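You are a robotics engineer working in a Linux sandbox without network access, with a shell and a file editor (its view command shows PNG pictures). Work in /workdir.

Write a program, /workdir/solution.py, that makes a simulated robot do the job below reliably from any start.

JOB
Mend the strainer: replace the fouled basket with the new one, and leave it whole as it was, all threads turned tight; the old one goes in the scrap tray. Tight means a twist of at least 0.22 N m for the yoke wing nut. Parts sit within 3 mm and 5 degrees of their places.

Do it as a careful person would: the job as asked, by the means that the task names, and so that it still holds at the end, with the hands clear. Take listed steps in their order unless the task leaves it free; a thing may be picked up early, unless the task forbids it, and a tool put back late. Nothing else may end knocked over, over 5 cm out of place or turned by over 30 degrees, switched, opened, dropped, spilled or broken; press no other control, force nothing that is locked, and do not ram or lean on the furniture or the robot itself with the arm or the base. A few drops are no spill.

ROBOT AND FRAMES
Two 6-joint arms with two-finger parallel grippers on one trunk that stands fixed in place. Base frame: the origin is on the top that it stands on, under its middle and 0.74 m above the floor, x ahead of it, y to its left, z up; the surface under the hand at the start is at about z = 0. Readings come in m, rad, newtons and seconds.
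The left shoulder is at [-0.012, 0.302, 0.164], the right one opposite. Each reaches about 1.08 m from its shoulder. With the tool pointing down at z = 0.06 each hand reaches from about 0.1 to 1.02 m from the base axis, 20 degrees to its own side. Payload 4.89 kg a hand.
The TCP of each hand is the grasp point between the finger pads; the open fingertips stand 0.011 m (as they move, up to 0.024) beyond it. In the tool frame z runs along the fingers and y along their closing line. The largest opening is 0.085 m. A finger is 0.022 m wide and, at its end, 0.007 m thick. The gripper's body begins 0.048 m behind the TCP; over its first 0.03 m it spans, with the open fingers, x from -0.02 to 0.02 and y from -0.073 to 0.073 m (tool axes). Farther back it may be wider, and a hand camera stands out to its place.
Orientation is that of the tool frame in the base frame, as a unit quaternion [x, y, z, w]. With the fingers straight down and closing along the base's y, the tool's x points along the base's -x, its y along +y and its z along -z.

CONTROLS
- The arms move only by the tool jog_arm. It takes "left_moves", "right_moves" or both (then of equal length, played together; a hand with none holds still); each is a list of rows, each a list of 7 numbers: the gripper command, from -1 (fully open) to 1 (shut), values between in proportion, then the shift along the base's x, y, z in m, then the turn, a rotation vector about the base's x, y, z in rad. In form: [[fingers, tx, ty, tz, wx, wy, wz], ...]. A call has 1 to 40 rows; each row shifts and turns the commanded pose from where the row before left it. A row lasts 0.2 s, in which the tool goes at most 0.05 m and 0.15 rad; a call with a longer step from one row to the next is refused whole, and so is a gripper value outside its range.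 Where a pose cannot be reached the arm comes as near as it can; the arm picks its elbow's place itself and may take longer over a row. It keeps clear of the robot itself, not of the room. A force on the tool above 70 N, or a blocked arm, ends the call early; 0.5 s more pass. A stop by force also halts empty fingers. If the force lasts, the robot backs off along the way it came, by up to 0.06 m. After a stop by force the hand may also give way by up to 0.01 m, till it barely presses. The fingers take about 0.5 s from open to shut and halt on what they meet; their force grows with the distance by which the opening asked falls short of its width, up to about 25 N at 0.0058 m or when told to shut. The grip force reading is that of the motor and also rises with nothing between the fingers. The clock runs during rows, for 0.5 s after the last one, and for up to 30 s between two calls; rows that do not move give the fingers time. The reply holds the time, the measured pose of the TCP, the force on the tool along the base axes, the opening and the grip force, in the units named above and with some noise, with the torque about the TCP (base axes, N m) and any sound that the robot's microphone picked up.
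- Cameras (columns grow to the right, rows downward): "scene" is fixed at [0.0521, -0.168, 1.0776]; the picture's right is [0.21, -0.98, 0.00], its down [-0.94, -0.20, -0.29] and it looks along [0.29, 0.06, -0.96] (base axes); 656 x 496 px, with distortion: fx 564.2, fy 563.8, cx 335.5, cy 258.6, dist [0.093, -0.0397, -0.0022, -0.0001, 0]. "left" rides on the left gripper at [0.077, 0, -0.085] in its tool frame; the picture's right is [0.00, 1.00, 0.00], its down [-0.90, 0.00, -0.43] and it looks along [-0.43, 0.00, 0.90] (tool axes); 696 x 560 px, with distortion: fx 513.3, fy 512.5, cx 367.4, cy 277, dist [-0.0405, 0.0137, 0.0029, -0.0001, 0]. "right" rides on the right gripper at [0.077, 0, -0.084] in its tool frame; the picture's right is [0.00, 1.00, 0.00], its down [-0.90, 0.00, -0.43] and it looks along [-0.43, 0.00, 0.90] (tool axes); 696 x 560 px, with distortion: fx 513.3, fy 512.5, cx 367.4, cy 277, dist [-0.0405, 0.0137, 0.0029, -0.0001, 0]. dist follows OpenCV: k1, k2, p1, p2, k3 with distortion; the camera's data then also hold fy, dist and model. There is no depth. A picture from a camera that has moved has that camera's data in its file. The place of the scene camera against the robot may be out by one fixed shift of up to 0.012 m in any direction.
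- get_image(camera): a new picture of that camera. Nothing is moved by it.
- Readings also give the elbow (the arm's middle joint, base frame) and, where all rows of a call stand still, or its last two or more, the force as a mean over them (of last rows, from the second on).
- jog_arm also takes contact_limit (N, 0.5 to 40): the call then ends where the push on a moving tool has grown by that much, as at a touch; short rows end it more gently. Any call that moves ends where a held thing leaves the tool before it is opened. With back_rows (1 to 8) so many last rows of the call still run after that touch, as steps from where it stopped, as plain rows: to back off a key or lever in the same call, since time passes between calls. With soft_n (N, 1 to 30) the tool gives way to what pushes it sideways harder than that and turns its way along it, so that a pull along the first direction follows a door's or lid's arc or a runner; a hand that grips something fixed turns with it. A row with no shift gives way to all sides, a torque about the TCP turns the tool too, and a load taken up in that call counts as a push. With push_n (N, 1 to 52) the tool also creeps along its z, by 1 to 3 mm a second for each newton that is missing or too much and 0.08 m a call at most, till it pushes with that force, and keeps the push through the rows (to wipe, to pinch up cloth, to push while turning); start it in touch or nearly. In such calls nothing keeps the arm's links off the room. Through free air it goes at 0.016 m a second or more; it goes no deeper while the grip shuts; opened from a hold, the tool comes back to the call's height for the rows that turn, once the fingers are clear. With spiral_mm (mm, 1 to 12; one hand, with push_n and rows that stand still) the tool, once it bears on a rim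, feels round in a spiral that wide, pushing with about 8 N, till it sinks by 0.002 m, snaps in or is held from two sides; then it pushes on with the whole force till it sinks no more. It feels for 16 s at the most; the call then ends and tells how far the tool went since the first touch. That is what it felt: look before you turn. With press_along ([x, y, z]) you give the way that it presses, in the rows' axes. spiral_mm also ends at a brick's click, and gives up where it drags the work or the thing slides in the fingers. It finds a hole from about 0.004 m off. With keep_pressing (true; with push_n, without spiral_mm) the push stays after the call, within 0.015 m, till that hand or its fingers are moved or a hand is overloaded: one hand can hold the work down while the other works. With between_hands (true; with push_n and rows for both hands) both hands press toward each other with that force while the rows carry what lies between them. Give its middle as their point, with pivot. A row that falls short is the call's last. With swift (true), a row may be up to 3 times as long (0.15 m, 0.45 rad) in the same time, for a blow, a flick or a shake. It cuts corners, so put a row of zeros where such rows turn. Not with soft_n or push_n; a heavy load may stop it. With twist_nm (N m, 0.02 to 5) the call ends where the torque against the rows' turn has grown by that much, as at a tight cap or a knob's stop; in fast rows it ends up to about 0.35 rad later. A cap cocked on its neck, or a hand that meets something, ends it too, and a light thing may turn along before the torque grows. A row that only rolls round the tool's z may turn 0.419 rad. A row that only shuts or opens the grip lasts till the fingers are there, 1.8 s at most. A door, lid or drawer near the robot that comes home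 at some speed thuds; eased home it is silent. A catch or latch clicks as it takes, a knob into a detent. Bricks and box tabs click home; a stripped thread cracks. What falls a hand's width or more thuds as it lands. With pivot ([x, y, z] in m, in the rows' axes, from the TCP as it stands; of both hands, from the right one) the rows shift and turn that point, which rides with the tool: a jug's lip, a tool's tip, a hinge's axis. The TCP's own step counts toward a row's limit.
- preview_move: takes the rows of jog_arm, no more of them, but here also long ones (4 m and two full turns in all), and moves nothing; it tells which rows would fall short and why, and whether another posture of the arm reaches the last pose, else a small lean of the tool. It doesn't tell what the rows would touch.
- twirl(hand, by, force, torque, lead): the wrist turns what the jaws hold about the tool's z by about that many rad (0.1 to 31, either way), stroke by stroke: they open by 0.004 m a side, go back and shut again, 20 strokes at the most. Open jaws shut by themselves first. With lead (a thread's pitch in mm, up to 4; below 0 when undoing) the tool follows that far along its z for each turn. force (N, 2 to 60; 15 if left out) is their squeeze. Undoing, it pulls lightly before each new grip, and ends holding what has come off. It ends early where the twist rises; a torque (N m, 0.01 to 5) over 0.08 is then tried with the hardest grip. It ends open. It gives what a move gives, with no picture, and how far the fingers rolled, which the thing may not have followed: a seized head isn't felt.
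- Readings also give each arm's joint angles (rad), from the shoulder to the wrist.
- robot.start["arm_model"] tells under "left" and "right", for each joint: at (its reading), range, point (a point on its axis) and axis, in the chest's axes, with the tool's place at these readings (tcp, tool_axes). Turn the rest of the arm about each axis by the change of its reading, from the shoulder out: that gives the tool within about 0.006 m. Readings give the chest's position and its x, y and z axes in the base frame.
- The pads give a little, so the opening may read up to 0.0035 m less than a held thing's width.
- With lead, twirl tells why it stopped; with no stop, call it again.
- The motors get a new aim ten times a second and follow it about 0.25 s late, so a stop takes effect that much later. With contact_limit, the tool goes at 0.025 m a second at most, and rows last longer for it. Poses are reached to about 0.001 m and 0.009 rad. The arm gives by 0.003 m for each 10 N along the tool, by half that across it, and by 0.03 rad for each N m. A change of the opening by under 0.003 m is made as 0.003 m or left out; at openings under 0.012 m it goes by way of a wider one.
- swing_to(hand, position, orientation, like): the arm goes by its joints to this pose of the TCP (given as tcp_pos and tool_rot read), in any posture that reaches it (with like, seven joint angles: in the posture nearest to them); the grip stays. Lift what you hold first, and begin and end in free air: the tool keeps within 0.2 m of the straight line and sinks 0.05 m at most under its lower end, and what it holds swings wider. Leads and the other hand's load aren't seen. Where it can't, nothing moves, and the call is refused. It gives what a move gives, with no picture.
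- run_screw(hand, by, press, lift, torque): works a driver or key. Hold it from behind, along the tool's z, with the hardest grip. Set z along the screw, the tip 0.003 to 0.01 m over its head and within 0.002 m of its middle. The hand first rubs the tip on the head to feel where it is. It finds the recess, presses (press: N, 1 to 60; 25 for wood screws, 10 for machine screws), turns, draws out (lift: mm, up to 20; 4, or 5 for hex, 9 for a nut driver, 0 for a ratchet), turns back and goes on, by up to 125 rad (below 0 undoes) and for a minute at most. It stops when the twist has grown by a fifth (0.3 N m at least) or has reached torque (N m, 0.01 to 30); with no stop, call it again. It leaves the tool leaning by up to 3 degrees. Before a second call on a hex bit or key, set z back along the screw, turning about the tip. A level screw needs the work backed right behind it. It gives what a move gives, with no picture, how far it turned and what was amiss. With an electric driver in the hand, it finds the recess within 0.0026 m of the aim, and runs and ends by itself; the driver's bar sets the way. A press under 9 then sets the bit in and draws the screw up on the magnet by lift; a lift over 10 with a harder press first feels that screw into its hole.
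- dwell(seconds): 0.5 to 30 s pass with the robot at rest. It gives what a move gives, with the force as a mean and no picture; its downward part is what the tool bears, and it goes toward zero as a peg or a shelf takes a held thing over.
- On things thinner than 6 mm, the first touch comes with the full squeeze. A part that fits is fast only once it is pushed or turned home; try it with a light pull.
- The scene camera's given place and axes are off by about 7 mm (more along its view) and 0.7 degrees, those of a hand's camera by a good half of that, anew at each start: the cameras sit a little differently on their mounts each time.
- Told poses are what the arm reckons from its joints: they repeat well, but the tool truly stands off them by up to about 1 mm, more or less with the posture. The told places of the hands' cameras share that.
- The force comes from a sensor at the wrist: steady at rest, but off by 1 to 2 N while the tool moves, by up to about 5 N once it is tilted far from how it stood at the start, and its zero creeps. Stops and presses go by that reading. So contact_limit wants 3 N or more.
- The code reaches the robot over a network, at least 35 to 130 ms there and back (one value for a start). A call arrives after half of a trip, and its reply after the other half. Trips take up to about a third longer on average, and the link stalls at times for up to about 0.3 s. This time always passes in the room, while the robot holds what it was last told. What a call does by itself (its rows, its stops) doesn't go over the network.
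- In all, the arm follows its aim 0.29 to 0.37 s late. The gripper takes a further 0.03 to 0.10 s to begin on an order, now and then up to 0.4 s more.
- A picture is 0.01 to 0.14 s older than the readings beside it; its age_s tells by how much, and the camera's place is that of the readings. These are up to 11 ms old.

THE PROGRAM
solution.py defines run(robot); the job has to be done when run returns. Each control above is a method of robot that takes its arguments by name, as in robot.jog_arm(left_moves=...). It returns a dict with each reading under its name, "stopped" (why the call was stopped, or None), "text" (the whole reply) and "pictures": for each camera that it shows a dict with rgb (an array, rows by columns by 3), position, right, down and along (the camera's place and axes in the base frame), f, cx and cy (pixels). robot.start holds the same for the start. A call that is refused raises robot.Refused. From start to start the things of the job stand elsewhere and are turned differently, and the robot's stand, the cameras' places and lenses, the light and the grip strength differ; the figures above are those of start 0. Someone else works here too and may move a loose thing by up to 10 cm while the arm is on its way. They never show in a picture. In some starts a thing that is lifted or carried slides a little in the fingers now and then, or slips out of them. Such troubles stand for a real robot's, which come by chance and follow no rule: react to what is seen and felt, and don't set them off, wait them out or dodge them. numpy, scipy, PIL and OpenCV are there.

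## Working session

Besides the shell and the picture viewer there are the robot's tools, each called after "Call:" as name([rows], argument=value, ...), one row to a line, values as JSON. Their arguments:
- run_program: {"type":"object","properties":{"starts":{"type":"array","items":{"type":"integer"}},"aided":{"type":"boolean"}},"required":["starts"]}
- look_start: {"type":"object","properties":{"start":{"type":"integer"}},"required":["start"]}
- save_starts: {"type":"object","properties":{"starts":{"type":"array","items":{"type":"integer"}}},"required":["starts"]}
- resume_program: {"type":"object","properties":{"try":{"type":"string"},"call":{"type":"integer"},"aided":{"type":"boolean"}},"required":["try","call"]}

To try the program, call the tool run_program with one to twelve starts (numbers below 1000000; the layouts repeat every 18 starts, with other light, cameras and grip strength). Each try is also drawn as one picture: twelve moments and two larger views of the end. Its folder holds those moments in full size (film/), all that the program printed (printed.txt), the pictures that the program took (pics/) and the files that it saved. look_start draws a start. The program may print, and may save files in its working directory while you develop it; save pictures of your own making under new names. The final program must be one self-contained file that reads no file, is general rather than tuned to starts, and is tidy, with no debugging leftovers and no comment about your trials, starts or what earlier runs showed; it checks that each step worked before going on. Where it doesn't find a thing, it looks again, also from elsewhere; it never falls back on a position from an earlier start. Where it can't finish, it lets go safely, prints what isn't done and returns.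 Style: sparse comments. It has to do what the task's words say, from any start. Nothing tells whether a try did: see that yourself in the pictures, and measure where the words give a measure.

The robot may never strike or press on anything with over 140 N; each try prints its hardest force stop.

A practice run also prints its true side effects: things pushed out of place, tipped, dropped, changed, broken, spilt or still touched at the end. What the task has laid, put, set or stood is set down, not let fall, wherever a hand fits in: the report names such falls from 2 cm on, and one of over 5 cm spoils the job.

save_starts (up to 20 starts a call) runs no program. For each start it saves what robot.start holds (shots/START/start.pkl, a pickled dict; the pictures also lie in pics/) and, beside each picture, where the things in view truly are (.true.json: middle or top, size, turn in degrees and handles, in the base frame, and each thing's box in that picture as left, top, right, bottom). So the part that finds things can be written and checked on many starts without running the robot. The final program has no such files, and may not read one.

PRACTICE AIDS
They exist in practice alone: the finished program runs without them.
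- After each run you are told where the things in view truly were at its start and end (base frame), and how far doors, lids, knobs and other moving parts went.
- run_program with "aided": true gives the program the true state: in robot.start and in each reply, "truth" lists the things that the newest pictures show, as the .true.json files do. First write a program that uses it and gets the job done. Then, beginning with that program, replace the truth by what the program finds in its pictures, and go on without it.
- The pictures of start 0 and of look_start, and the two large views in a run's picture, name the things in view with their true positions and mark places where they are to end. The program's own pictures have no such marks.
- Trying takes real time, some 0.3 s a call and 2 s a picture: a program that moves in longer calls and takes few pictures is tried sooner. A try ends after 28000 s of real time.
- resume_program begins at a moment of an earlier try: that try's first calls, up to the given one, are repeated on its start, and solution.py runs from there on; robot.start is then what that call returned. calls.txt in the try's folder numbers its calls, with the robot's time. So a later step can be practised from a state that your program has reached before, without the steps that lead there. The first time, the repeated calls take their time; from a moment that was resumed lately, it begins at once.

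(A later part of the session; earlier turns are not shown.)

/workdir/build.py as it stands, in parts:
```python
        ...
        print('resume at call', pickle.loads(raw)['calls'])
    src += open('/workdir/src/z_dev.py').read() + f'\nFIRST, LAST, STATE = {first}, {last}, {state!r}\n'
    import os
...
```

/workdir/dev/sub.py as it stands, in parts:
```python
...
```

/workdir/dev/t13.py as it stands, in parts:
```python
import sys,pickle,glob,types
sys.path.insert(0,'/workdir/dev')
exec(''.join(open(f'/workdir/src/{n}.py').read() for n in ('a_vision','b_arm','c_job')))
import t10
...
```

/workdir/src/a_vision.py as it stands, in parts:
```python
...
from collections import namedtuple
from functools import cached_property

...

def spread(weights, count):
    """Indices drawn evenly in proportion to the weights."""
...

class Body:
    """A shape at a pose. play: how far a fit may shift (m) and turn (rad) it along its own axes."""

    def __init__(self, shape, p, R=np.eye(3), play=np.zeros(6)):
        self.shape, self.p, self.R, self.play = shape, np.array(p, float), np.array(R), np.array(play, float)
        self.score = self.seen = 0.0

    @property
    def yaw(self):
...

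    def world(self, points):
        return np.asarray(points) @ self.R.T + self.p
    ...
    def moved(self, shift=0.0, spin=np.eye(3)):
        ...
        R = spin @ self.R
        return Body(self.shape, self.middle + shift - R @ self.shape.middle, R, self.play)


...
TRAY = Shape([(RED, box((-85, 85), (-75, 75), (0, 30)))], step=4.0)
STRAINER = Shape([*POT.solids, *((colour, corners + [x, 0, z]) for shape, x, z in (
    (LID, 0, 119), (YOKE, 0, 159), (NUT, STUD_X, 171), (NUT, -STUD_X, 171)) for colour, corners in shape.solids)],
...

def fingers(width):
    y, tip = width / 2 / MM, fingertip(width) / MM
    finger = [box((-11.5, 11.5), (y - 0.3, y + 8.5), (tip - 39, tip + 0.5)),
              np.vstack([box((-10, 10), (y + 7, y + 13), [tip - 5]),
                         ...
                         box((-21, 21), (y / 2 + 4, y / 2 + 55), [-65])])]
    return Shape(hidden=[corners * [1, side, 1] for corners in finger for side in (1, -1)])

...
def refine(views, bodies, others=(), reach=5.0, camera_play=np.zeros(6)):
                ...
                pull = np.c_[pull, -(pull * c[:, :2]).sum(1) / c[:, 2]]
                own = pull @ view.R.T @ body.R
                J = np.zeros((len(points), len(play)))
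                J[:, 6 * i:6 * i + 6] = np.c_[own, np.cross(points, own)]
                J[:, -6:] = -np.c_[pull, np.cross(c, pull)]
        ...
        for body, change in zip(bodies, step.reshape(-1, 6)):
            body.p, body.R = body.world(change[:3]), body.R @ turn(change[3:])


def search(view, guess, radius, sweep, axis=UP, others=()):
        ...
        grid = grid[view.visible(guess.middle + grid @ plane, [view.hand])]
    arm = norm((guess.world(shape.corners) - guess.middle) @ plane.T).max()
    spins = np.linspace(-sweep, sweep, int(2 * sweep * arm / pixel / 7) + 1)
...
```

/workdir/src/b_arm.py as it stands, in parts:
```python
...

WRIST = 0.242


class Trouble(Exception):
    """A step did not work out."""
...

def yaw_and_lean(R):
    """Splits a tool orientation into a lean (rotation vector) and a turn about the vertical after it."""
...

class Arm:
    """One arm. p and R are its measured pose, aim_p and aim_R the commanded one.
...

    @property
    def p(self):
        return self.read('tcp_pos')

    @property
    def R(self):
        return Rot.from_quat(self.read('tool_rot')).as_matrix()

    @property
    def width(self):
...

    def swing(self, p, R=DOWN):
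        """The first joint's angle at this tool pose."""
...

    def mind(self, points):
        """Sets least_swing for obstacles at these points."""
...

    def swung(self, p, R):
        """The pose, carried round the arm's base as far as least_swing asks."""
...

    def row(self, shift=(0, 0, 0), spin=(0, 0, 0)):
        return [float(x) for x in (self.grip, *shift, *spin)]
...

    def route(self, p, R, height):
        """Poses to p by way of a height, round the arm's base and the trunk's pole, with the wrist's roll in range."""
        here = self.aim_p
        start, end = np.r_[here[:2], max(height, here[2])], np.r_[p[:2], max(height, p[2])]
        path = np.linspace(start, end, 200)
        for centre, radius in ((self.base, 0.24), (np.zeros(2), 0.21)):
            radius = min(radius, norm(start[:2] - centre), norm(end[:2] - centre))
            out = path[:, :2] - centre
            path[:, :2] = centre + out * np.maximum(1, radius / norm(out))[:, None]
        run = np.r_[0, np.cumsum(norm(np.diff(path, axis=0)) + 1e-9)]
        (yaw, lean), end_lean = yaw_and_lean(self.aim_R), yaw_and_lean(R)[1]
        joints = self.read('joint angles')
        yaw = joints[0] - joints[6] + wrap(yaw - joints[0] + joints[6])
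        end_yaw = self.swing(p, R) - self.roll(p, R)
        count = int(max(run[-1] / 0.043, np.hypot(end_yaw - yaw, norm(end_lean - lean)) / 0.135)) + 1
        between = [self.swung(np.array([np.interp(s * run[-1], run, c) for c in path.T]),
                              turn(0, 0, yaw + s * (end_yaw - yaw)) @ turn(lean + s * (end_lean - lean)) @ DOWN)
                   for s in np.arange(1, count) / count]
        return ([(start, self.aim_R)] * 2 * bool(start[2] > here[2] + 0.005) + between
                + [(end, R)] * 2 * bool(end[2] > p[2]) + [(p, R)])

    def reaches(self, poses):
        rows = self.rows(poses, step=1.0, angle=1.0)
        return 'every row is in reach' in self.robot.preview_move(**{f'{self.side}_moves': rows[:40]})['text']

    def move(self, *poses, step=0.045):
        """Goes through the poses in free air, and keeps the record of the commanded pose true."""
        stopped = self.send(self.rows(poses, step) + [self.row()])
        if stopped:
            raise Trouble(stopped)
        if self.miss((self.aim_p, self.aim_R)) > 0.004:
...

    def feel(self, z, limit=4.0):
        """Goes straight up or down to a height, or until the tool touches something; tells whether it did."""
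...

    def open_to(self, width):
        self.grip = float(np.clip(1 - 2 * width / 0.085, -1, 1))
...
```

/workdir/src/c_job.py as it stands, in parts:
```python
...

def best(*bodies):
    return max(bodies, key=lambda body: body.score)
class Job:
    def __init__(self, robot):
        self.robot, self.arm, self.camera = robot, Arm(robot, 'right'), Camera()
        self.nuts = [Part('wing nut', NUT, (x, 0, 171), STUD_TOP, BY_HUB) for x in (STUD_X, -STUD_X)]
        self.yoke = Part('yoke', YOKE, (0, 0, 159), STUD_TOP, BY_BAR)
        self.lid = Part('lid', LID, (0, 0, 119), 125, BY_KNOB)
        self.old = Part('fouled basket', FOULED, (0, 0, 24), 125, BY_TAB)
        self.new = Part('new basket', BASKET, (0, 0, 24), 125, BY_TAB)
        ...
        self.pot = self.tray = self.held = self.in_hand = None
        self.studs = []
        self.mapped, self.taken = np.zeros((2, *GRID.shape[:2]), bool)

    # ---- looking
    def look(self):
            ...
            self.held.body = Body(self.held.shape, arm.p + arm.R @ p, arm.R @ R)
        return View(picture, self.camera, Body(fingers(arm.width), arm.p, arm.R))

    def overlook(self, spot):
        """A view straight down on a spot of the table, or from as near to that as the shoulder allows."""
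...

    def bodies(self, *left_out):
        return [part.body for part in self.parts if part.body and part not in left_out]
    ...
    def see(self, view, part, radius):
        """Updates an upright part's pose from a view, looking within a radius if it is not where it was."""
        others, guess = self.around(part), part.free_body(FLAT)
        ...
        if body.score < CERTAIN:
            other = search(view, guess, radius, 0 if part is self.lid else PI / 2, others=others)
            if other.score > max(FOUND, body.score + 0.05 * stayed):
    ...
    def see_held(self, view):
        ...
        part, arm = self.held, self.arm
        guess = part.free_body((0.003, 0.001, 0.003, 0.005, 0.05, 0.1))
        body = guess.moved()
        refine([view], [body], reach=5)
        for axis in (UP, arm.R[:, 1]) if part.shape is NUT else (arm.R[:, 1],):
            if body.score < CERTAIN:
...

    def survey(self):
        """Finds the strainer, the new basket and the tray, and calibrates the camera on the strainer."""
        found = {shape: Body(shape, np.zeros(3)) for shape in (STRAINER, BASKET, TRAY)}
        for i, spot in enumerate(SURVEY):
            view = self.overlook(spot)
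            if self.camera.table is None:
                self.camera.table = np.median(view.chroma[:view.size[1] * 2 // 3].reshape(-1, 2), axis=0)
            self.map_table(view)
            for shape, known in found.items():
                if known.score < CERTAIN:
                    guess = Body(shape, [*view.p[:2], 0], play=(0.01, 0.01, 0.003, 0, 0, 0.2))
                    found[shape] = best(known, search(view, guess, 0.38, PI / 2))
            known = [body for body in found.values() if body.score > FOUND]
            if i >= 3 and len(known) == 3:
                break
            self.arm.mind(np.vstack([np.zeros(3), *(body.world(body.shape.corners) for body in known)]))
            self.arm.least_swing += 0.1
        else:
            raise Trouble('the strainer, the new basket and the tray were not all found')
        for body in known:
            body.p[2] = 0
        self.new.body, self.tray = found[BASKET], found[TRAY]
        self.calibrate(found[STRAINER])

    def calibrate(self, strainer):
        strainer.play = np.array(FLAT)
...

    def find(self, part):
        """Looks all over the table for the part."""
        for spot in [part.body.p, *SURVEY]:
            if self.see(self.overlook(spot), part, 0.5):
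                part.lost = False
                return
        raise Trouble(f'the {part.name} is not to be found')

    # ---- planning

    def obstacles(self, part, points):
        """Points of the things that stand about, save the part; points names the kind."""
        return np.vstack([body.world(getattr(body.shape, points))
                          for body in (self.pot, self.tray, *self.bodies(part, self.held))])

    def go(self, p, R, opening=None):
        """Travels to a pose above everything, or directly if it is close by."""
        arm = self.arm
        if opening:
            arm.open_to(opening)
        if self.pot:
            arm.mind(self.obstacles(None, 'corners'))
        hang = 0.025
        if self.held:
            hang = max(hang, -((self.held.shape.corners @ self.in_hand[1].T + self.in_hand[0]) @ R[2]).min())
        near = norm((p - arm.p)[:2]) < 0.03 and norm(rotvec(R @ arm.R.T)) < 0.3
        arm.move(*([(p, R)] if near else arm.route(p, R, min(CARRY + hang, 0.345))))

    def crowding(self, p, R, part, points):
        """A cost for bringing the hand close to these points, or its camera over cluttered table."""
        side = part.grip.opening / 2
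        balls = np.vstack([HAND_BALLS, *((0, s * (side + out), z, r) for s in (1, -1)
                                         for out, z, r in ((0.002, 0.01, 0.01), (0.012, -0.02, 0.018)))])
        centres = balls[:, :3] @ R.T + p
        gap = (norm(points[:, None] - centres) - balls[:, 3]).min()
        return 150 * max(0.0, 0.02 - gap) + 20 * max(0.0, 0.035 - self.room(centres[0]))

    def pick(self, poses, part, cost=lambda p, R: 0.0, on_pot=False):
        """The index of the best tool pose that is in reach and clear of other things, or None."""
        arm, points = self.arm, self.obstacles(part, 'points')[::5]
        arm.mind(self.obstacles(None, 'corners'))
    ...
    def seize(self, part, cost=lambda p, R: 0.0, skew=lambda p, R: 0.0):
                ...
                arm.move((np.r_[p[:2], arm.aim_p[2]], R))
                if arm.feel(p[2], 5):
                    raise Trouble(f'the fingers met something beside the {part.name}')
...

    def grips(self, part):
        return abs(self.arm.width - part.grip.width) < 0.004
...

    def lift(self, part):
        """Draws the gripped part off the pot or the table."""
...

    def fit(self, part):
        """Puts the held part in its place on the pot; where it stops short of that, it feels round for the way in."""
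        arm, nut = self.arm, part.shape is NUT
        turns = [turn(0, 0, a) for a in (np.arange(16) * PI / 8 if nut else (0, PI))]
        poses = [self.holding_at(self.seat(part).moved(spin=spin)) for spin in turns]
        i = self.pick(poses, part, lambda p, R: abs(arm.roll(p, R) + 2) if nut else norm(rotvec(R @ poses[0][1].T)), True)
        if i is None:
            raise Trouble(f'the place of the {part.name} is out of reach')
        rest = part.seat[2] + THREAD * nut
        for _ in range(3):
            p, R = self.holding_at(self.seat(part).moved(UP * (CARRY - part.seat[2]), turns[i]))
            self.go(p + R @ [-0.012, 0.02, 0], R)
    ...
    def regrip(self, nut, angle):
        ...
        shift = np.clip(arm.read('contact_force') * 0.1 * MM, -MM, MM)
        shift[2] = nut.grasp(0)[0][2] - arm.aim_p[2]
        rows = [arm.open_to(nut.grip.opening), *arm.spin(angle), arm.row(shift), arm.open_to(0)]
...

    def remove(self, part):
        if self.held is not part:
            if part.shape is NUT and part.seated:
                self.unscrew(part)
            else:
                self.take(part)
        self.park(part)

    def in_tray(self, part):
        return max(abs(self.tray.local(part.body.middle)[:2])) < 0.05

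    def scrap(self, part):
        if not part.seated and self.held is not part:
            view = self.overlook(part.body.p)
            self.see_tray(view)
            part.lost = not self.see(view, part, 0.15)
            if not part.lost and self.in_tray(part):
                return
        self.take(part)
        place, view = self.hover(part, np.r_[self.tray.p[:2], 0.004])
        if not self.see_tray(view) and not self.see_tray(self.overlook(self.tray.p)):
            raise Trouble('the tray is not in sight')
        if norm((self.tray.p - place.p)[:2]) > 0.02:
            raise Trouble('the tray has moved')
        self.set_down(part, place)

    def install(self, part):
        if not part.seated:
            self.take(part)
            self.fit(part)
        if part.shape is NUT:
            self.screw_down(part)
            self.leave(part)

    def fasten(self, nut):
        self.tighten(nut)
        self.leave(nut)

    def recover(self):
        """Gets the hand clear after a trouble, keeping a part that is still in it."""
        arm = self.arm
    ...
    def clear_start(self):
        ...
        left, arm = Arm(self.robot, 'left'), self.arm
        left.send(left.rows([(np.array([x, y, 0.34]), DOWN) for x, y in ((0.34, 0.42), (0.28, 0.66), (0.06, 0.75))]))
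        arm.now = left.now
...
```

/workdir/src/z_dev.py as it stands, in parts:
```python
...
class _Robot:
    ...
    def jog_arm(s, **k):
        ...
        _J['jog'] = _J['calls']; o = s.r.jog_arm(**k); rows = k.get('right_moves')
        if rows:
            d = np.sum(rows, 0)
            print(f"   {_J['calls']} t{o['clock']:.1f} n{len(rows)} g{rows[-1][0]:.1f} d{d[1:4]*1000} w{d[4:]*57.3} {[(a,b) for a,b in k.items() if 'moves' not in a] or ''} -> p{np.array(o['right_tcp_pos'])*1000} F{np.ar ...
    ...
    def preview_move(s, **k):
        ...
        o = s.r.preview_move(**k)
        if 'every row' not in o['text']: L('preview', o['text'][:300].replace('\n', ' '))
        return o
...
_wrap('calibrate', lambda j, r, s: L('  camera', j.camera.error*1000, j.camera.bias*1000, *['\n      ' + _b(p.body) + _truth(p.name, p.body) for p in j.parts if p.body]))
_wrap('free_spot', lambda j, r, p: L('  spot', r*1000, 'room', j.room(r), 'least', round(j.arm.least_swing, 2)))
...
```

View /workdir/runs/020_start38/film.png

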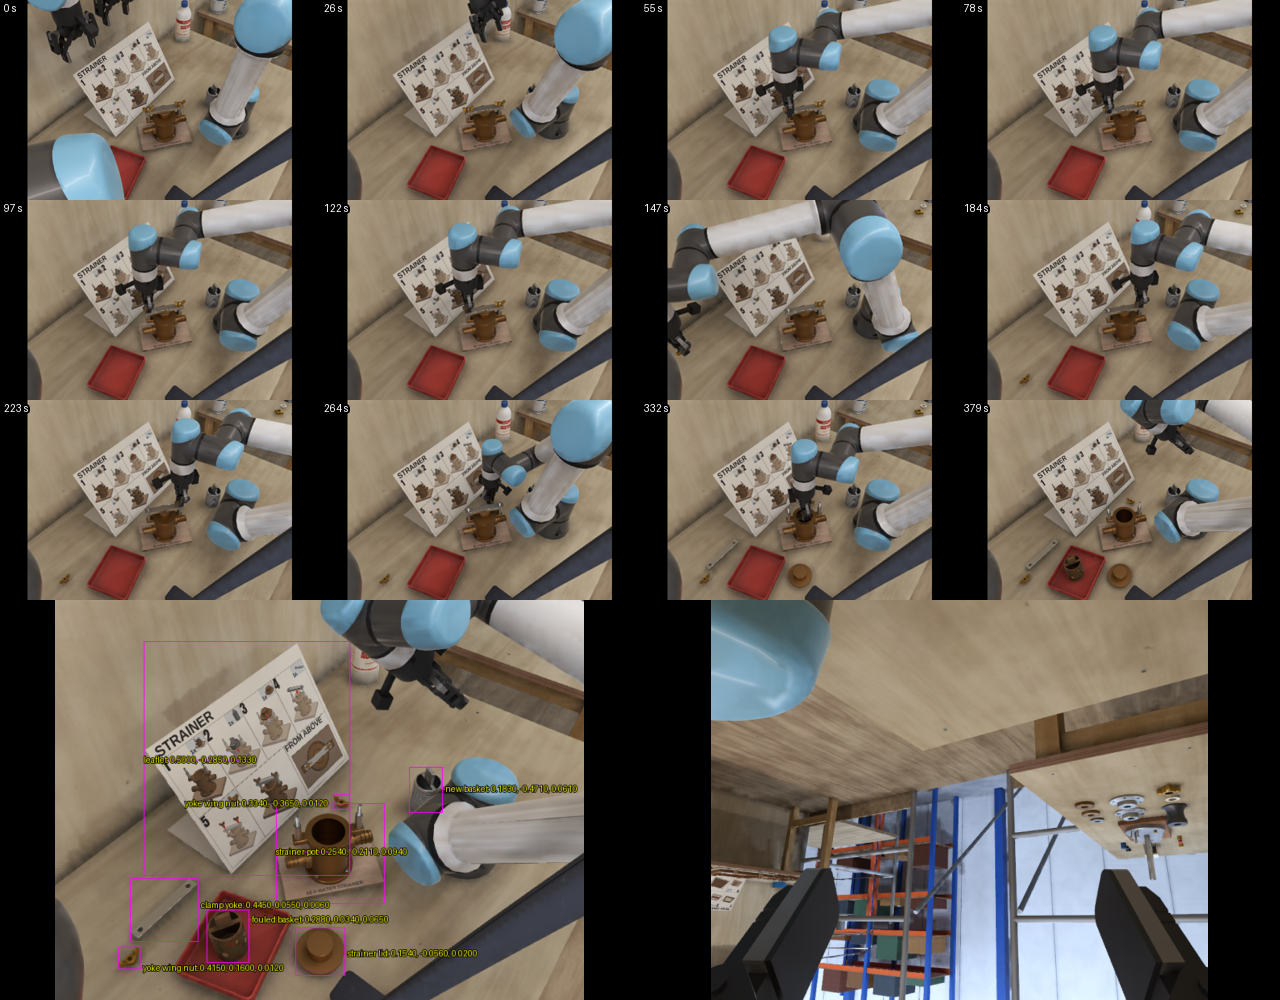

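```bash
cd /workdir && mkdir -p dev/v2 && cp src/*.py dev/v2/ && cat > /tmp/e1.py <<'EOF'
import sys; sys.path.insert(0,'/workdir/dev')
from sub import sub
A='a_vision'
sub(A,'''def spread(weights''','''def unit(vector):
    return vector / norm(vector)


def spread(weights''')
sub(A,'''class Body:
    """A shape at a pose. play: how far a fit may shift (m) and turn (rad) it along its own axes."""

    def __init__(self, shape, p, R=np.eye(3), play=np.zeros(6)):
        self.shape, self.p, self.R, self.play = shape, np.array(p, float), np.array(R), np.array(play, float)
        self.score = self.seen = 0.0
''','''class Body:
    """A shape at a pose. play: how far a fit may shift (m) and turn (rad) it along the axes."""

    def __init__(self, shape, p, R=np.eye(3), play=np.zeros(6), axes=np.eye(3)):
        self.shape, self.p, self.R = shape, np.array(p, float), np.array(R)
        self.play, self.axes = np.array(play, float), axes
        self.score = self.seen = 0.0
''')
sub(A,'''    def world(self, points):''','''    @property
    def corners(self):
        return self.world(self.shape.corners)

    @property
    def bottom(self):
        return self.corners[:, 2].min()

    def world(self, points):''')
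sub(A,'''        return Body(self.shape, self.middle + shift - R @ self.shape.middle, R, self.play)
''','''        return Body(self.shape, self.middle + shift - R @ self.shape.middle, R, self.play, self.axes)

    def resting(self, spot):
        """A copy that rests on a spot."""
        return self.moved(spot - np.r_[self.middle[:2], self.bottom])

    def gaps(self, points):
        """How far each point is from the body, at least."""
        heights = self.local(points) @ self.shape.planes[:, :3].T + self.shape.planes[:, 3]
        return np.maximum.reduceat(heights, self.shape.first_plane, axis=1).min(1)
''')
sub(A,'''                own = pull @ view.R.T @ body.R
''','''                own = pull @ view.R.T @ body.axes
''')
sub(A,'''np.c_[own, np.cross(points, own)]''','''np.c_[own, np.cross((body.world(points) - body.middle) @ body.axes, own)]''')
sub(A,'''            body.p, body.R = body.world(change[:3]), body.R @ turn(change[3:])
''','''            better = body.moved(body.axes @ change[:3], turn(body.axes @ change[3:]))
            body.p, body.R = better.p, better.R
''')
sub(A,'''    arm = norm((guess.world(shape.corners) - guess.middle) @ plane.T).max()''','''    arm = norm((guess.corners - guess.middle) @ plane.T).max()''')
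sub(A,'''STRAINER = Shape(''','''TRAY_WALLS = Shape(hidden=[corners * side for side in ([1, 1, 1], [-1, -1, 1]) for corners in (
    box((80, 85), (-75, 75), (0, 30)), box((-85, 85), (70, 75), (0, 30)))])
STRAINER = Shape(''')
sub(A,'''def fingers(width):
''','''@cache
def fingers(width):
''')
sub(A,'''    return Shape(hidden=[corners * [1, side, 1] for corners in finger for side in (1, -1)])''',
'''    return Shape([(None, corners * [1, side, 1]) for corners in finger for side in (1, -1)], step=8.0)''')
sub(A,'import cached_property','import cache, cached_property')

B='b_arm'
s=open('/workdir/src/b_arm.py').read()
a=s.index('def yaw_and_lean'); b=s.index('class Arm')
s=s[:a]+'''def wrist(p, R):
    return p - WRIST * R[:, 2]


'''+s[b:]
s=s.replace('''WRIST = 0.242
''','''WRIST = 0.242
HAND_BALLS = np.array([(0.08, 0, -0.095, 0.028), (0, 0.05, -0.062, 0.024), (0, -0.05, -0.062, 0.024),
                       (0, 0, -0.082, 0.036), (0, 0, -0.13, 0.045), (0, 0, -0.19, 0.05), (0, 0, -WRIST, 0.06)])
''')
a=s.index('    def swing(self'); b=s.index('    def mind(')
s=s[:a]+'''    def swing(self, centre):
        """The first joint's angle with the wrist's centre at this place."""
        out = centre[..., :2] - self.base
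        return heading(out) - np.arcsin(0.1333 / np.maximum(norm(out), 0.1333))

    def wrist_axes(self, centre, along):
        """The axes of the fourth and the fifth joint, for the tool pointing along this line."""
        fourth = turn(0, 0, self.swing(centre))[:, 1]
        return fourth, unit(np.cross(fourth, along))

    def roll(self, p, R):
        """The last joint's angle at this tool pose."""
        return -heading(self.wrist_axes(wrist(p, R), R[:, 2])[1] @ R)

    def balls(self, p, R):
        """Centres and radii of balls that cover the hand behind the fingers, the wrist and the forearm's end."""
        fourth, fifth = self.wrist_axes(wrist(p, R), R[:, 2])
        joint = wrist(p, R) + 0.1 * fifth - np.outer([0, 0.07, 0.14], fourth)
        return np.vstack([HAND_BALLS[:, :3] @ R.T + p, joint]), np.r_[HAND_BALLS[:, 3], 0.06, 0.06, 0.065]

'''+s[b:]
a=s.index('    def swung(self'); b=s.index('    def row(')
s=s[:a]+'''    def swung(self, centre):
        """The place of the wrist's centre, carried round the arm's base as far as least_swing asks."""
        foot = np.r_[self.base, 0]
        return foot + turn(0, 0, max(0.0, self.least_swing - self.swing(centre))) @ (centre - foot)

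'''+s[b:]
a=s.index('    def route(self'); b=s.index('    def move(')
s=s[:a]+'''    def route(self, p, R, height):
        """Poses that take the wrist to a height, round the arm's base and the trunk's pole, and down to the pose."""
        poses = (self.aim_p, self.aim_R), (p, R)
        rises = [UP * max(0.0, height - wrist(*pose)[2]) for pose in poses]
        start, end = (wrist(*pose) + rise for pose, rise in zip(poses, rises))
        path = np.linspace(start, end, 200)
        for centre, radius in ((self.base, 0.24), (np.zeros(2), 0.21)):
            radius = min(radius, norm(start[:2] - centre), norm(end[:2] - centre))
            out = path[:, :2] - centre
            path[:, :2] = centre + out * np.maximum(1, radius / norm(out))[:, None]
        run = np.r_[0, np.cumsum(norm(np.diff(path, axis=0)) + 1e-9)]
        roll, end_roll = (self.roll(*pose) for pose in poses)
        lean = R[:, 2] - self.aim_R[:, 2]
        angle = np.hypot(self.swing(end) - self.swing(start) - end_roll + roll, norm(lean))
        count = int(max((run[-1] + WRIST * norm(lean)) / 0.043, angle / 0.13)) + 1
        route = [(self.aim_p + rises[0], self.aim_R)] * 2 * bool(rises[0][2] > 0.005)
        for s in np.arange(1, count) / count:
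            centre = self.swung(np.array([np.interp(s * run[-1], run, c) for c in path.T]))
            z = unit(self.aim_R[:, 2] + s * lean)
            x = turn(z * (roll + s * (end_roll - roll))) @ self.wrist_axes(centre, z)[1]
            route.append((centre + WRIST * z, np.column_stack([x, np.cross(z, x), z])))
        return route + [(p + rises[1], R)] * 2 * bool(rises[1][2]) + [(p, R)]

    def reaches(self, p, R, back):
        """Whether the arm can come to this pose along the tool's axis, from so far back."""
        route = self.route(p - back * R[:, 2], R, 0.5)
        rows = self.rows([*route[:-1:2], *((p - s * R[:, 2], R) for s in np.linspace(back, 0, 6))], 1.0, 1.0)
        return 'every row is in reach' in self.robot.preview_move(**{f'{self.side}_moves': rows[:40]})['text']

'''+s[b:]
a=s.index('    def feel(self'); b=s.index('    def open_to(')
s=s[:a]+'''    def feel(self, p, R, limit=4.0):
        """Goes to the pose, or until the tool touches something; tells whether it did."""
        return bool(self.send(self.rows([(p, R)], step=0.004), contact_limit=limit))

    def feel_to(self, z, limit=4.0):
        return self.feel(*self.above(z), limit)

'''+s[b:]
open('/workdir/src/b_arm.py','w').write(s)
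EOF
python3 /tmp/e1.py; grep -n "feel(" src/c_job.py | wc -l
```

```text
8
```

```bash
cd /workdir && cat > /tmp/e2.py <<'EOF'
s=open('/workdir/src/c_job.py').read()
def between(a,b,new):
    global s
    i=s.index(a); j=s.index(b,i+1)
    s=s[:i]+new+s[j:]
def rep(a,b,n=1):
    global s
    assert s.count(a)==n,(s.count(a),a); s=s.replace(a,b)
s=s.replace('arm.feel(','arm.feel_to(')
between('HAND_BALLS =','def best(','''
# The fingers close along this axis of the part (None: any way across it) at this height on it,
# and their tips go so deep past that.
Grip = namedtuple('Grip', 'axis height depth width opening')
NUT_GRIPS = Grip(1, 0.006, 0.004, 0.018, 0.056), Grip(0, 0.017, 0.008, 0.042, 0.06)
YOKE_GRIPS = Grip(1, 0.006, 0.004, 0.022, 0.045), Grip(2, 0.006, -0.002, 0.012, 0.024)
LID_GRIPS = Grip(1, 0.03, 0.01, 0.048, 0.07), Grip(None, 0.03, 0.01, 0.048, 0.07)
BASKET_GRIPS = Grip(1, 0.109, 0.01, 0.008, 0.03), Grip(None, 0.07, 0.008, 0.057, 0.08)
PITCHES = 0, 0.25, -0.25, 0.5, -0.5, 0.8, 1.05


class Part:
    """A loose part, fitted by the first of its grips.

    seat: its place on the pot; entry: the height at which it meets the pot on the way there."""

    def __init__(self, name, shape, seat, entry, grips):
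        self.name, self.shape, self.grips, self.grip = name, shape, grips, grips[0]
        self.seat, self.entry = np.array(seat) * MM, entry * MM
        self.body = None
        self.seated, self.lost = True, False

    def grasps(self, grip, pitches):
        """The tool poses for a grip; a pitch above zero leans the hand with its camera upward."""
        body = self.body
        if grip.axis is None:
            level = unit(np.cross(body.R[:, 2], UP)) if body.tilt > 0.1 else body.R[:, 0]
            lines = [turn(body.R[:, 2] * a) @ level for a in np.arange(16) * PI / 8]
        else:
            lines = np.outer([1, -1], body.R[:, grip.axis])
        for y in (unit(line * [1, 1, grip.axis != 0]) for line in lines if abs(line[2]) < 0.6):
            z = unit(y * y[2] - UP)
            for pitch in pitches:
                R = np.column_stack([np.cross(y, z), y, z]) @ turn(0, pitch, 0)
                tip = body.world(UP * grip.height) + grip.depth * R[:, 2]
                tip[2] = max(tip[2], body.bottom + 0.0015 + abs(R[2, :2]) @ [0.011, grip.width / 2 + 0.007])
                yield tip - fingertip(grip.width) * R[:, 2], R

    def grasp_like(self, R):
        """The tool pose for its present grip that is nearest to this orientation."""
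        return max(self.grasps(self.grip, PITCHES), key=lambda pose: (pose[1] * R).sum())

    def run_up(self, p, R):
        """From how far back along its axis the tool comes to a grasp, so as to start above the part."""
        top = 0.175 if self.seated else 0.0
        return max(0.035, (max(top, self.body.corners[:, 2].max()) + 0.035 - p[2]) / -R[2, 2])

    def free_body(self, play, axes=np.eye(3)):
        """A copy of its body for a fit; the turn of the level lid cannot be seen."""
        blind = self.shape is LID and self.body.tilt < 0.2
        return Body(self.shape, self.body.p, self.body.R, np.multiply(play, [1, 1, 1, 1, 1, not blind]), axes)


''')
rep('STUD_TOP, BY_HUB','STUD_TOP, NUT_GRIPS'); rep('STUD_TOP, BY_BAR','STUD_TOP, YOKE_GRIPS'); rep('125, BY_KNOB','125, LID_GRIPS'); rep('125, BY_TAB','125, BASKET_GRIPS',2)
rep('''        self.studs = []
        self.mapped, self.taken = np.zeros((2, *GRID.shape[:2]), bool)
''','''        self.studs, self.clutter = [], []
        self.bare = np.zeros(GRID.shape[:2], bool)
''')
rep("Body(fingers(arm.width), arm.p, arm.R)","Body(fingers(round(arm.width, 3)), arm.p, arm.R)")
between('    def overlook(','    def bodies(','''    def overlook(self, spot, height=0.45):
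        """A view straight down on a spot of the table, or from as near to that as the arm allows."""
        R = pointing(0, np.arctan2(0.43, 0.9))
        eye = np.clip([*spot[:2], height], (0.27 if spot[1] < -0.25 else 0.19, -0.6, 0), (0.38, 0.2, 1))
        centre = self.arm.swung(wrist(eye - R @ [0.077, 0, -0.084], R))
        self.go(centre + WRIST * R[:, 2], R, None if self.held else 0.085)
        return self.look()

    def scan(self, view, bodies):
        """Which cells of the table the view shows past these bodies, and which of those look bare."""
        shown = np.zeros(self.bare.size, np.uint8)
        shown[view.visible(GRID.reshape(-1, 3), [view.hand, *bodies])] = 1
        pixels = view.project(GRID)
        shown = view.inside(pixels) & (cv2.erode(shown.reshape(self.bare.shape), np.ones((7, 7))) > 0)
        return shown, shown & (view.sample(view.clutter[None], 0, pixels) == 0)

    def map_table(self, views, bodies):
        """Notes the bare table. Whatever else stands at its back is taken to rise steeply from its near edge."""
        shown, self.bare = np.any([self.scan(view, bodies) for view in views], axis=0)
        unknown = (shown & ~self.bare & (GRID[..., 0] > 0.27)).astype(np.uint8)
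        unknown = cv2.morphologyEx(cv2.morphologyEx(unknown, cv2.MORPH_CLOSE, np.ones((3, 3))),
                                   cv2.MORPH_OPEN, np.ones((3, 3)))
        count, labels = cv2.connectedComponents(unknown)
        for foot in (GRID[labels == i] / MM for i in range(1, count)):
            if len(foot) > 200:
                wedge = np.vstack([foot, foot + [170, 0, 0], foot + [170, 0, 280]])
                self.clutter.append(Body(Shape(hidden=[wedge]), np.zeros(3)))
                self.bare &= self.clutter[-1].gaps(GRID.reshape(-1, 3)).reshape(self.bare.shape) > MM

    def room(self, points):
        """How far the bare table reaches round each point."""
        bare = cv2.medianBlur(self.bare.astype(np.uint8), 3)
        x, y = np.moveaxis(np.round((points - GRID[0, 0])[..., :2] / CELL).astype(int), -1, 0)
        return cv2.distanceTransform(bare, cv2.DIST_L2, 5)[y, x] * CELL

''')
rep('''        """Updates an upright part's pose from a view,''','''        """Updates a part's pose from a view,''')
rep("other = search(view, guess, radius, 0 if part is self.lid else PI / 2, others=others)","other = search(view, guess, radius, PI / 2 * bool(guess.play[5]), others=others)")
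rep("guess = part.free_body((0.003, 0.001, 0.003, 0.005, 0.05, 0.1))","guess = part.free_body((0.003, 0.001, 0.003, 0.005, 0.05, 0.1), arm.R)")
rep("for axis in (UP, arm.R[:, 1]) if part.shape is NUT else (arm.R[:, 1],):","for axis in arm.R.T[1:2 + (part.shape is NUT)]:")
between('    def survey(','    def calibrate(','''    def survey(self):
        """Finds the strainer, the new basket and the tray, and calibrates the camera on the strainer."""
        found, views = {shape: Body(shape, np.zeros(3)) for shape in (STRAINER, BASKET, TRAY)}, []
        for spot in SURVEY:
            views.append(view := self.overlook(spot))
            if self.camera.table is None:
                self.camera.table = np.median(view.chroma[:view.size[1] * 2 // 3].reshape(-1, 2), axis=0)
            for shape, known in found.items():
                if known.score < CERTAIN:
                    guess = Body(shape, [*view.p[:2], 0], play=(0.01, 0.01, 0.003, 0, 0, 0.2))
                    found[shape] = best(known, search(view, guess, 0.38, PI / 2))
            known = [body for body in found.values() if body.score > FOUND]
            if len(views) > 3 and len(known) == 3:
                break
            self.arm.mind(np.vstack([np.zeros(3), *(body.corners for body in known)]))
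            self.arm.least_swing += 0.1
        else:
            raise Trouble('the strainer, the new basket and the tray were not all found')
        for body in known:
            body.p[2] = 0
        self.new.body, self.tray = found[BASKET], found[TRAY]
        self.calibrate(found[STRAINER])
        self.map_table(views, [self.pot, self.tray, *self.bodies()])

''')
between('    def find(','    def grips(','''    def find(self, part):
        raise Trouble(f'the {part.name} is not to be found')

    def locate(self, part):
        if part.lost or not self.see(self.overlook(part.body.middle, 0.36), part, 0.15):
            self.find(part)

    # ---- planning

    def mind(self):
        self.arm.mind(np.vstack([body.corners for body in (self.pot, *self.bodies(self.held))]))

    def go(self, p, R, opening=None):
        """Travels to a pose above everything, or directly if it is close by."""
        arm = self.arm
        if opening:
            arm.open_to(opening)
        if self.pot:
            self.mind()
        points = [UP * 0.025]
        if self.held:
            points += [*(self.held.shape.corners @ self.in_hand[1].T + self.in_hand[0])]
        near = norm((p - arm.p)[:2]) < 0.03 and norm(rotvec(R @ arm.R.T)) < 0.3
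        arm.move(*([(p, R)] if near else arm.route(p, R, CARRY + norm(np.array(points) + WRIST * UP).max())))

    def crowding(self, p, R, opening):
        """A cost for how near the arm comes to things at this pose; infinite if it would touch."""
        tips = fingers(opening).points @ R.T + p
        centres, radii = self.arm.balls(p, R)
        if min(tips[:, 2].min(), (centres[:, 2] - radii).min(), 0.62 - (centres[:, 0] + radii).max()) < 0:
            return np.inf
        bodies = self.pot, Body(TRAY_WALLS, self.tray.p, self.tray.R), *self.bodies(self.held), *self.clutter
        finger_gap = min(body.gaps(tips).min() for body in bodies)
        gap = min((body.gaps(centres) - radii).min() for body in bodies)
        if min(finger_gap, gap) < 0:
            return np.inf
        return 300 * max(0.0, 0.008 - finger_gap) + 100 * max(0.0, 0.025 - gap)

    def pick(self, options):
        """Of options (cost, p, R, opening, run-up, ...), the cheapest that is in reach and clear of things, or None.

        With no opening, the pose is known to be clear."""
        arm, ranked = self.arm, []
        self.mind()
        for option in options:
            cost, p, R, opening, back = option[:5]
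            if abs(arm.roll(p, R)) < 2.95 and arm.swing(wrist(p, R)) > arm.least_swing:
                for s in (0, back):
                    cost += self.crowding(p - s * R[:, 2], R, opening) if opening and cost < np.inf else 0
                ranked.append((cost + 0.1 * abs(arm.roll(p, R)) + 2 * R[:2, 2] @ R[:2, 2], option))
        for cost, option in sorted(ranked, key=lambda pair: pair[0])[:40]:
            if cost < np.inf and arm.reaches(option[1], option[2], option[4]):
                return option
        return None

    def free_spots(self, part):
        """Bare places on the table for the part, the best first."""
        arm, size = self.arm, 0.5 * np.ptp(part.shape.corners[:, 0])
        self.mind()

        def distance(point):
            return norm(GRID[..., :2] - point[:2])

        margins = [self.room(GRID) - max(size + 0.02, 0.06), distance(self.pot.p) - 0.15 - size / 2,
                   distance(self.tray.p) - 0.14 - size / 2, distance(arm.base) - 0.26, 0.78 - distance(arm.base),
                   distance(arm.base * [1, -1]) - 0.22, distance(np.zeros(2)) - 0.17, 0.43 - GRID[..., 0],
                   GRID[..., 0] - 0.14, GRID[..., 1] + 0.62, 0.3 * (arm.swing(GRID) - arm.least_swing - 0.03)]
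        for other in self.parts:
            if other is not part and not other.seated:
                tall = max(other.shape.middle[2], part.shape.middle[2]) > 0.04
                margins.append(other.body.gaps(GRID.reshape(-1, 3)).reshape(self.bare.shape) - 0.035 * (1 + tall) - size)
        merit = np.minimum(np.min(margins, axis=0), 0.015) - 0.04 * distance(self.pot.p)
        spots = []
        while len(spots) < 12:
            spots.append(GRID.reshape(-1, 3)[merit.argmax()])
            merit[distance(spots[-1]) < 0.04] = -np.inf
        return spots

    def holding_at(self, body):
        """The tool pose that puts the held part where that body is."""
        p, R = self.in_hand
        return body.p - body.R @ R.T @ p, body.R @ R.T

    def choose_place(self, spots, tilts):
        """How the held part is to rest: at the first of these tilts and spots that the hand can manage."""
        arm, part = self.arm, self.held
        body = Body(part.shape, np.zeros(3), arm.R @ self.in_hand[1])
        axis = unit(np.cross(body.R[:, 2], UP) + 1e-9 * arm.R[:, 1]) if body.tilt < 2.9 else arm.R[:, 1]
        for tilt in tilts:
            righted = turn(axis * max(0.0, body.tilt - tilt))
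            for spot in spots:
                options = []
                for yaw in np.arange(12) * PI / 6:
                    place = body.moved(spin=turn(0, 0, yaw) @ righted).resting(spot + UP * 0.003 * (tilt > 0))
                    options.append((0.05 * abs(wrap(yaw)), *self.holding_at(place), part.grip.opening, 0.06, place))
                if option := self.pick(options):
                    return option[-1]
        raise Trouble(f'no place for the {part.name} is in reach')

    def choose_grasp(self, part, cost):
        """The best grasp: a square one if it can be, else one from which the part can be stood upright."""
        options = []
        for grip in part.grips[:2 - part.seated]:
            for p, R in part.grasps(grip, PITCHES[:1 if part.seated else None]):
                x, y, z = part.body.R[:, 2] @ R
                pitch = np.arctan2(x, -z) * (abs(y) < 0.7)
                awkward = 3 * (grip is not part.grips[0] or z > -0.95) + 5 * abs(pitch - np.clip(pitch, -0.5, 1.05))
                opening = None if part.seated else grip.opening
                options.append((cost(p, R) + awkward, p, R, opening, part.run_up(p, R), grip))
        if option := self.pick(options):
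            part.grip = option[-1]
            return option[1:3]
        raise Trouble(f'the {part.name} is out of reach')

    # ---- gripping and letting go

    def seize(self, part, cost=lambda p, R: 0.0, skew=lambda p, R: 0.0):
        """Closes the fingers on the part, looking at it anew before and after the last of the way."""
        arm = self.arm
        part.body = part.body or self.seat(part)
        p, R = self.choose_grasp(part, cost)
        skew = turn(0, 0, skew(p, R))
        back = part.run_up(p, R)
        self.go(p - back * R[:, 2], skew @ R, part.grip.opening)
        for way, leeway in ((back, 0.02), (0, 0.004)):
            view = self.look()
            if part.seated:
                self.see_pot(view)
            if not self.see(view, part, 0.012 if part.seated else 0.12) and (part.shape is NUT or not part.seated):
                raise Trouble(f'the {part.name} is not where it was')
            p, R = part.grasp_like(R)
            if norm((p - way * R[:, 2] - arm.p)[:2]) > leeway or norm(rotvec(skew @ R @ arm.R.T)) > 0.35:
                raise Trouble(f'the {part.name} has moved')
            arm.move((p - way * R[:, 2], skew @ R))
            if way and arm.feel(p, skew @ R, 5) and norm(arm.p - p) > 0.003:
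                raise Trouble(f'the fingers met something beside the {part.name}')
        self.in_hand = (part.body.p - arm.p) @ skew @ R, (skew @ R).T @ part.body.R
        self.in_hand[0][1] -= ((part.body.world(UP * part.grip.height) - arm.p) @ skew @ R)[1]
        arm.send([arm.open_to(0)])
        if not self.grips(part):
            raise Trouble(f'the fingers missed the {part.name}')

''')
between('    def lift(','    def fit(','''    def held_squarely(self):
        return self.held.grip is self.held.grips[0] and self.in_hand[1][2, 2] < -0.95

    def lift(self, part):
        """Draws the gripped part off the pot or the table."""
        arm = self.arm
        way = max(part.entry - part.body.p[2], 0) * part.seated + 0.008
        back = part.run_up(arm.p, arm.R)
        self.held = part
        if arm.feel_to(arm.p[2] + way, 9):
            self.check_grip()
            self.held = None
            raise Trouble(f'the {part.name} does not come free')
        part.seated = False
        if arm.R[2, 2] > -0.99:
            arm.move((arm.aim_p - back * arm.aim_R[:, 2], arm.aim_R))

    def pick_up(self, part):
        if self.held is not part:
            if not part.seated:
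                self.locate(part)
            self.seize(part)
            self.lift(part)

    def let_go(self, body):
        """Opens, backs off and checks that the part stays where that body is, unless it is meant to tip over."""
        arm, part = self.arm, self.held
        arm.send([arm.open_to(part.grip.opening)])
        self.held, part.body = None, body
        arm.move((arm.aim_p - part.run_up(arm.p, arm.R) * arm.aim_R[:, 2], arm.aim_R))
        if body.tilt > 0.05:
            part.lost = True
            return
        view = self.look()
        if part.seated:
            self.see_pot(view)
        if not self.see(view, part, 0.02):
            raise Trouble(f'the {part.name} did not stay where it was put')

    def hover(self, place, height):
        """Carries the held part to above a place, and looks."""
        self.go(*self.holding_at(place.moved(UP * height)))
        self.check_grip()
        view = self.look()
        if self.held_squarely():
            self.see_held(view)
        return view

    def set_down(self, place):
        arm, part = self.arm, self.held
        self.hover(place, 0.05)
        p, R = self.holding_at(place)
        arm.move((p + UP * 0.03, R), (p + UP * 0.012, R), step=0.015)
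        square = self.held_squarely()
        touched = arm.feel_to(p[2] - 0.005 * square, 3.5)
        self.check_grip()
        if square and (not touched or arm.p[2] > p[2] + 0.005):
            self.bare &= norm(GRID - place.p) > 0.02
            raise Trouble(f'the {part.name} does not come to rest where it should')
        self.let_go(place)

    def park(self, part):
        """Sets the held part on a free spot, as upright as the hand can manage."""
        place = self.choose_place(self.free_spots(part), [0] if self.held_squarely() else [0, 0.35, 0.75, 1.57, 2])
        room = self.room(place.middle)
        shown, bare = self.scan(self.hover(place, CARRY), [part.body])
        self.bare &= bare | ~shown | (norm((GRID - place.middle)[..., :2]) > 0.045)
        if self.room(place.middle) < min(room, 0.04):
            raise Trouble(f'the place for the {part.name} is no longer free')
        self.set_down(place)

''')
between("        poses = [self.holding_at(self.seat(part).moved(spin=spin))","        rest = part.seat[2]",'''        options = []
        for spin in turns:
            p, R = self.holding_at(self.seat(part).moved(spin=spin))
            options.append((abs(arm.roll(p, R) + 2) if nut else norm(rotvec(spin)), p, R, None, 0.08, spin))
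        if not (option := self.pick(options)):
            raise Trouble(f'the place of the {part.name} is out of reach')
''')
s=s.replace('turns[i]','option[-1]')
rep('''        turns = [turn(0, 0, a) for a in (np.arange(16) * PI / 8 if nut else (0, PI))]
        options = []
        for spin in turns:
''','''        options = []
        for spin in (turn(0, 0, a) for a in np.arange(0, 2 * PI, PI / 8 if nut else PI)):
''')
rep("nut.grasp(0)[0][2]","nut.grasp_like(arm.R)[0][2]")
between('    def remove(','    def fasten(','''    def remove(self, part):
        while part.seated or self.held is part or part.lost or part.body.tilt > 0.05 or part.body.bottom > 0.002:
            if part.shape is NUT and part.seated:
                self.unscrew(part)
            elif part.lost:
                self.find(part)
                continue
            self.pick_up(part)
            self.park(part)

    def in_tray(self, part):
        return (abs(self.tray.local(part.body.corners)) < [0.085, 0.075, 0.14]).all()

    def scrap(self, part):
        while True:
            if not part.seated and self.held is not part:
                self.see_tray(self.overlook(self.tray.p))
                self.locate(part)
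                if self.in_tray(part):
                    return
            self.pick_up(part)
            place = self.choose_place([np.r_[self.tray.p[:2], 0.004]], [0, 0.35, 1.6])
            if not self.see_tray(self.hover(place, CARRY)) and not self.see_tray(self.overlook(self.tray.p)):
                raise Trouble('the tray is not in sight')
            if norm((self.tray.p - place.middle)[:2]) > 0.02:
                raise Trouble('the tray has moved')
            self.set_down(place)
            if not part.lost:
                return

    def install(self, part):
        while not part.seated:
            self.pick_up(part)
            if self.held_squarely():
                self.fit(part)
            else:
                self.park(part)
        if part.shape is NUT:
            self.screw_down(part)
            self.leave(part)

''')
rep('''        left.send(left.rows([(np.array([x, y, 0.34]), DOWN) for x, y in ((0.34, 0.42), (0.28, 0.66), (0.06, 0.75))]))''',
'''        left.send(left.rows([(np.array(p), DOWN) for p in ((0.34, 0.42, 0.34), (0.28, 0.7, 0.34), (0.05, 0.84, 0.45))]))''')
rep("        self.new.body, self.tray = found[BASKET], found[TRAY]\n","        self.new.body, self.tray = found[BASKET], found[TRAY]\n")
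open('/workdir/src/c_job.py','w').write(s)

s=open('/workdir/src/z_dev.py').read()
rep("_wrap('free_spot', lambda j, r, p: L('  spot', r*1000, 'room', j.room(r), 'least', round(j.arm.least_swing, 2)))","_wrap('choose_place', lambda j, r, *a: L('  place', _b(r), 'room', j.room(r.middle), 'lean', round(np.degrees(np.arccos(-j.holding_at(r)[1][2, 2]))), 'least', round(j.arm.least_swing, 2)))\n_wrap('map_table', lambda j, r, *a: L('  clutter', [(b.corners.min(0)*1000, b.corners.max(0)*1000) for b in j.clutter]))")
rep("L('  grasp', p.grip, r, 'least'","L('  grasp', tuple(p.grip), r[0]*1000, 'z', r[1][:, 2]*10, 'x', r[1][:, 0]*10, 'least'")
rep("mapped=self.mapped, taken=self.taken,","bare=self.bare, clutter=[b.shape.corners/MM for b in self.clutter],")
rep("job.mapped, job.taken = s['mapped'], s['taken'];","job.bare = s['bare']; job.clutter = [Body(Shape(hidden=[c]), np.zeros(3)) for c in s['clutter']];")
rep("        if rows:\n","        if not rows: print('   left', o['left_tcp_pos'], o['left_joint angles'], o['left_elbow'], o['stopped'], [x[:160] for x in o['text'].split('\\n') if x and not x.startswith(('left','right','chest','clock','stopped'))], file=_LOG)\n        else:\n")
rep("o['text'][:300]","o['text'][:130]")
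open('/workdir/src/z_dev.py','w').write(s)
EOF
python3 /tmp/e2.py && python3 build.py dev && python3 -m pyflakes solution.py 2>&1 | head; cat > dev/t14.py <<'EOF'
import sys,pickle,glob,types,time
sys.path.insert(0,'/workdir/dev')
exec(''.join(open(f'/workdir/src/{n}.py').read() for n in ('a_vision','b_arm','c_job')))
import t10
L=t10.L; ims=[]
st=pickle.load(open('/workdir/shots/0/start.pkl','rb'))
for d in sorted(glob.glob('/workdir/runs/01[123]_start*')+glob.glob('/workdir/runs/020*'),key=lambda d:int(d.split('start')[1])%18)[:20]:
    s=int(d.split('start')[1]); T=L[s%18]
    j=Job(types.SimpleNamespace(start=st,preview_move=lambda **k:{'text':'every row is in reach'})); views=[]
    for f in sorted(glob.glob(d+'/v*.pkl'))[:4 if '020' in d else 2]:
        D=pickle.load(open(f,'rb')); v=View(D['pic'],j.camera,Body(fingers(round(D['width'],3)),D['pos'],Rot.from_quat(D['quat']).as_matrix()))
        if j.camera.table is None: j.camera.table=np.median(v.chroma[:373].reshape(-1,2),0)
        views.append(v)
    B=lambda sh,n:Body(sh,[*T[n]['centre'][:2],0],turn(0,0,np.radians(T[n]['yaw'])))
    j.place_pot(B(POT,'strainer pot')); j.tray=B(TRAY,'scrap tray'); j.new.body=B(BASKET,'new basket')
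    for p in j.parts[:5]: p.body=j.seat(p)
    j.map_table(views,[j.pot,j.tray,*j.bodies()])
    ex=[]; line=f'{s%18}:'; t=time.time()
    for p in [*j.parts[:4],j.new]:
        if p is j.new: j.old.seated=False; j.old.body.p=j.tray.p.copy()
        q,R=j.choose_grasp(p,lambda p,R:0); j.in_hand=(p.body.p-q)@R,R.T@p.body.R; j.held=p
        j.arm.now=dict(st,right_tcp_pos=q,right_tool_rot=Rot.from_matrix(R).as_quat()); j.arm.aim_p,j.arm.aim_R=q,R
        p.body=j.choose_place(j.free_spots(p),[0]); spot=p.body.p; j.held=None; line+=f' {j.room(spot):.3f}'
        p.seated=False; ex.append((spot,np.ptp(p.shape.corners[:,0])/2))
    bare=np.zeros((241,120),bool); bare[12:]=j.bare[:229]
    im=t10.base(s,bare)
    for b in j.clutter: cv2.polylines(im,[cv2.convexHull(np.array([t10.px(c) for c in b.corners]))],True,(0,0,0),2)
    for k,(q,r) in enumerate(ex): cv2.circle(im,t10.px(q),int(r*t10.S),(200,0,200) if k<4 else (255,0,0),2)
    ims.append(im); print(line,p.grip.axis,R[:,2].round(2),round(time.time()-t,1))
ims+=[ims[0]*0]*(20-len(ims))
cv2.imwrite('/workdir/pics/a.png',np.vstack([np.hstack(ims[i:i+4]) for i in range(0,20,4)]))
EOF
cd dev && python3 t14.py
```

```text
python3.13: No module named pyflakes
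1: 0.083 0.075 0.076 0.063 0.065 1 [ 0.  0. -1.] 0.5
2: 0.070 0.076 0.081 0.080 0.064 None [-0.7  -0.52 -0.5 ] 0.3
2: 0.070 0.076 0.096 0.079 0.065 None [-0.7  -0.52 -0.5 ] 0.3
3: 0.062 0.055 0.051 0.042 0.027 1 [-0.29 -0.38 -0.88] 0.4
3: 0.065 0.051 0.076 0.050 0.078 1 [-0.29 -0.38 -0.88] 0.5
4: 0.075 0.076 0.090 0.069 0.069 1 [ 0.  0. -1.] 0.4
5: 0.088 0.077 0.090 0.080 0.051 1 [ 0.  0. -1.] 0.5
6: 0.075 0.075 0.070 0.056 0.067 1 [ 0.  0. -1.] 0.5
7: 0.075 0.076 0.095 0.044 0.065 1 [ 0.  0. -1.] 0.4
8: 0.071 0.077 0.085 0.070 0.060 1 [ 0.  0. -1.] 0.4
8: 0.076 0.071 0.095 0.079 0.069 1 [ 0.  0. -1.] 0.4
9: 0.081 0.076 0.087 0.064 0.067 1 [ 0.  0. -1.] 0.5
10: 0.080 0.070 0.069 0.050 0.076 1 [ 0.  0. -1.] 0.5
11: 0.088 0.075 0.110 0.087 0.053 1 [ 0.  0. -1.] 0.4
12: 0.058 0.059 0.078 0.054 0.060 None [-0.34 -0.8  -0.5 ] 0.3
12: 0.075 0.076 0.079 0.065 0.056 None [-0.34 -0.8  -0.5 ] 0.3
13: 0.075 0.080 0.095 0.123 0.065 1 [ 0.  0. -1.] 0.4
14: 0.075 0.075 0.086 0.066 0.054 1 [ 0.  0. -1.] 0.5
15: 0.075 0.072 0.054 0.042 0.065 1 [ 0.  0. -1.] 0.4
16: 0.062 0.059 0.074 0.067 0.058 1 [ 0.  0. -1.] 0.5
```

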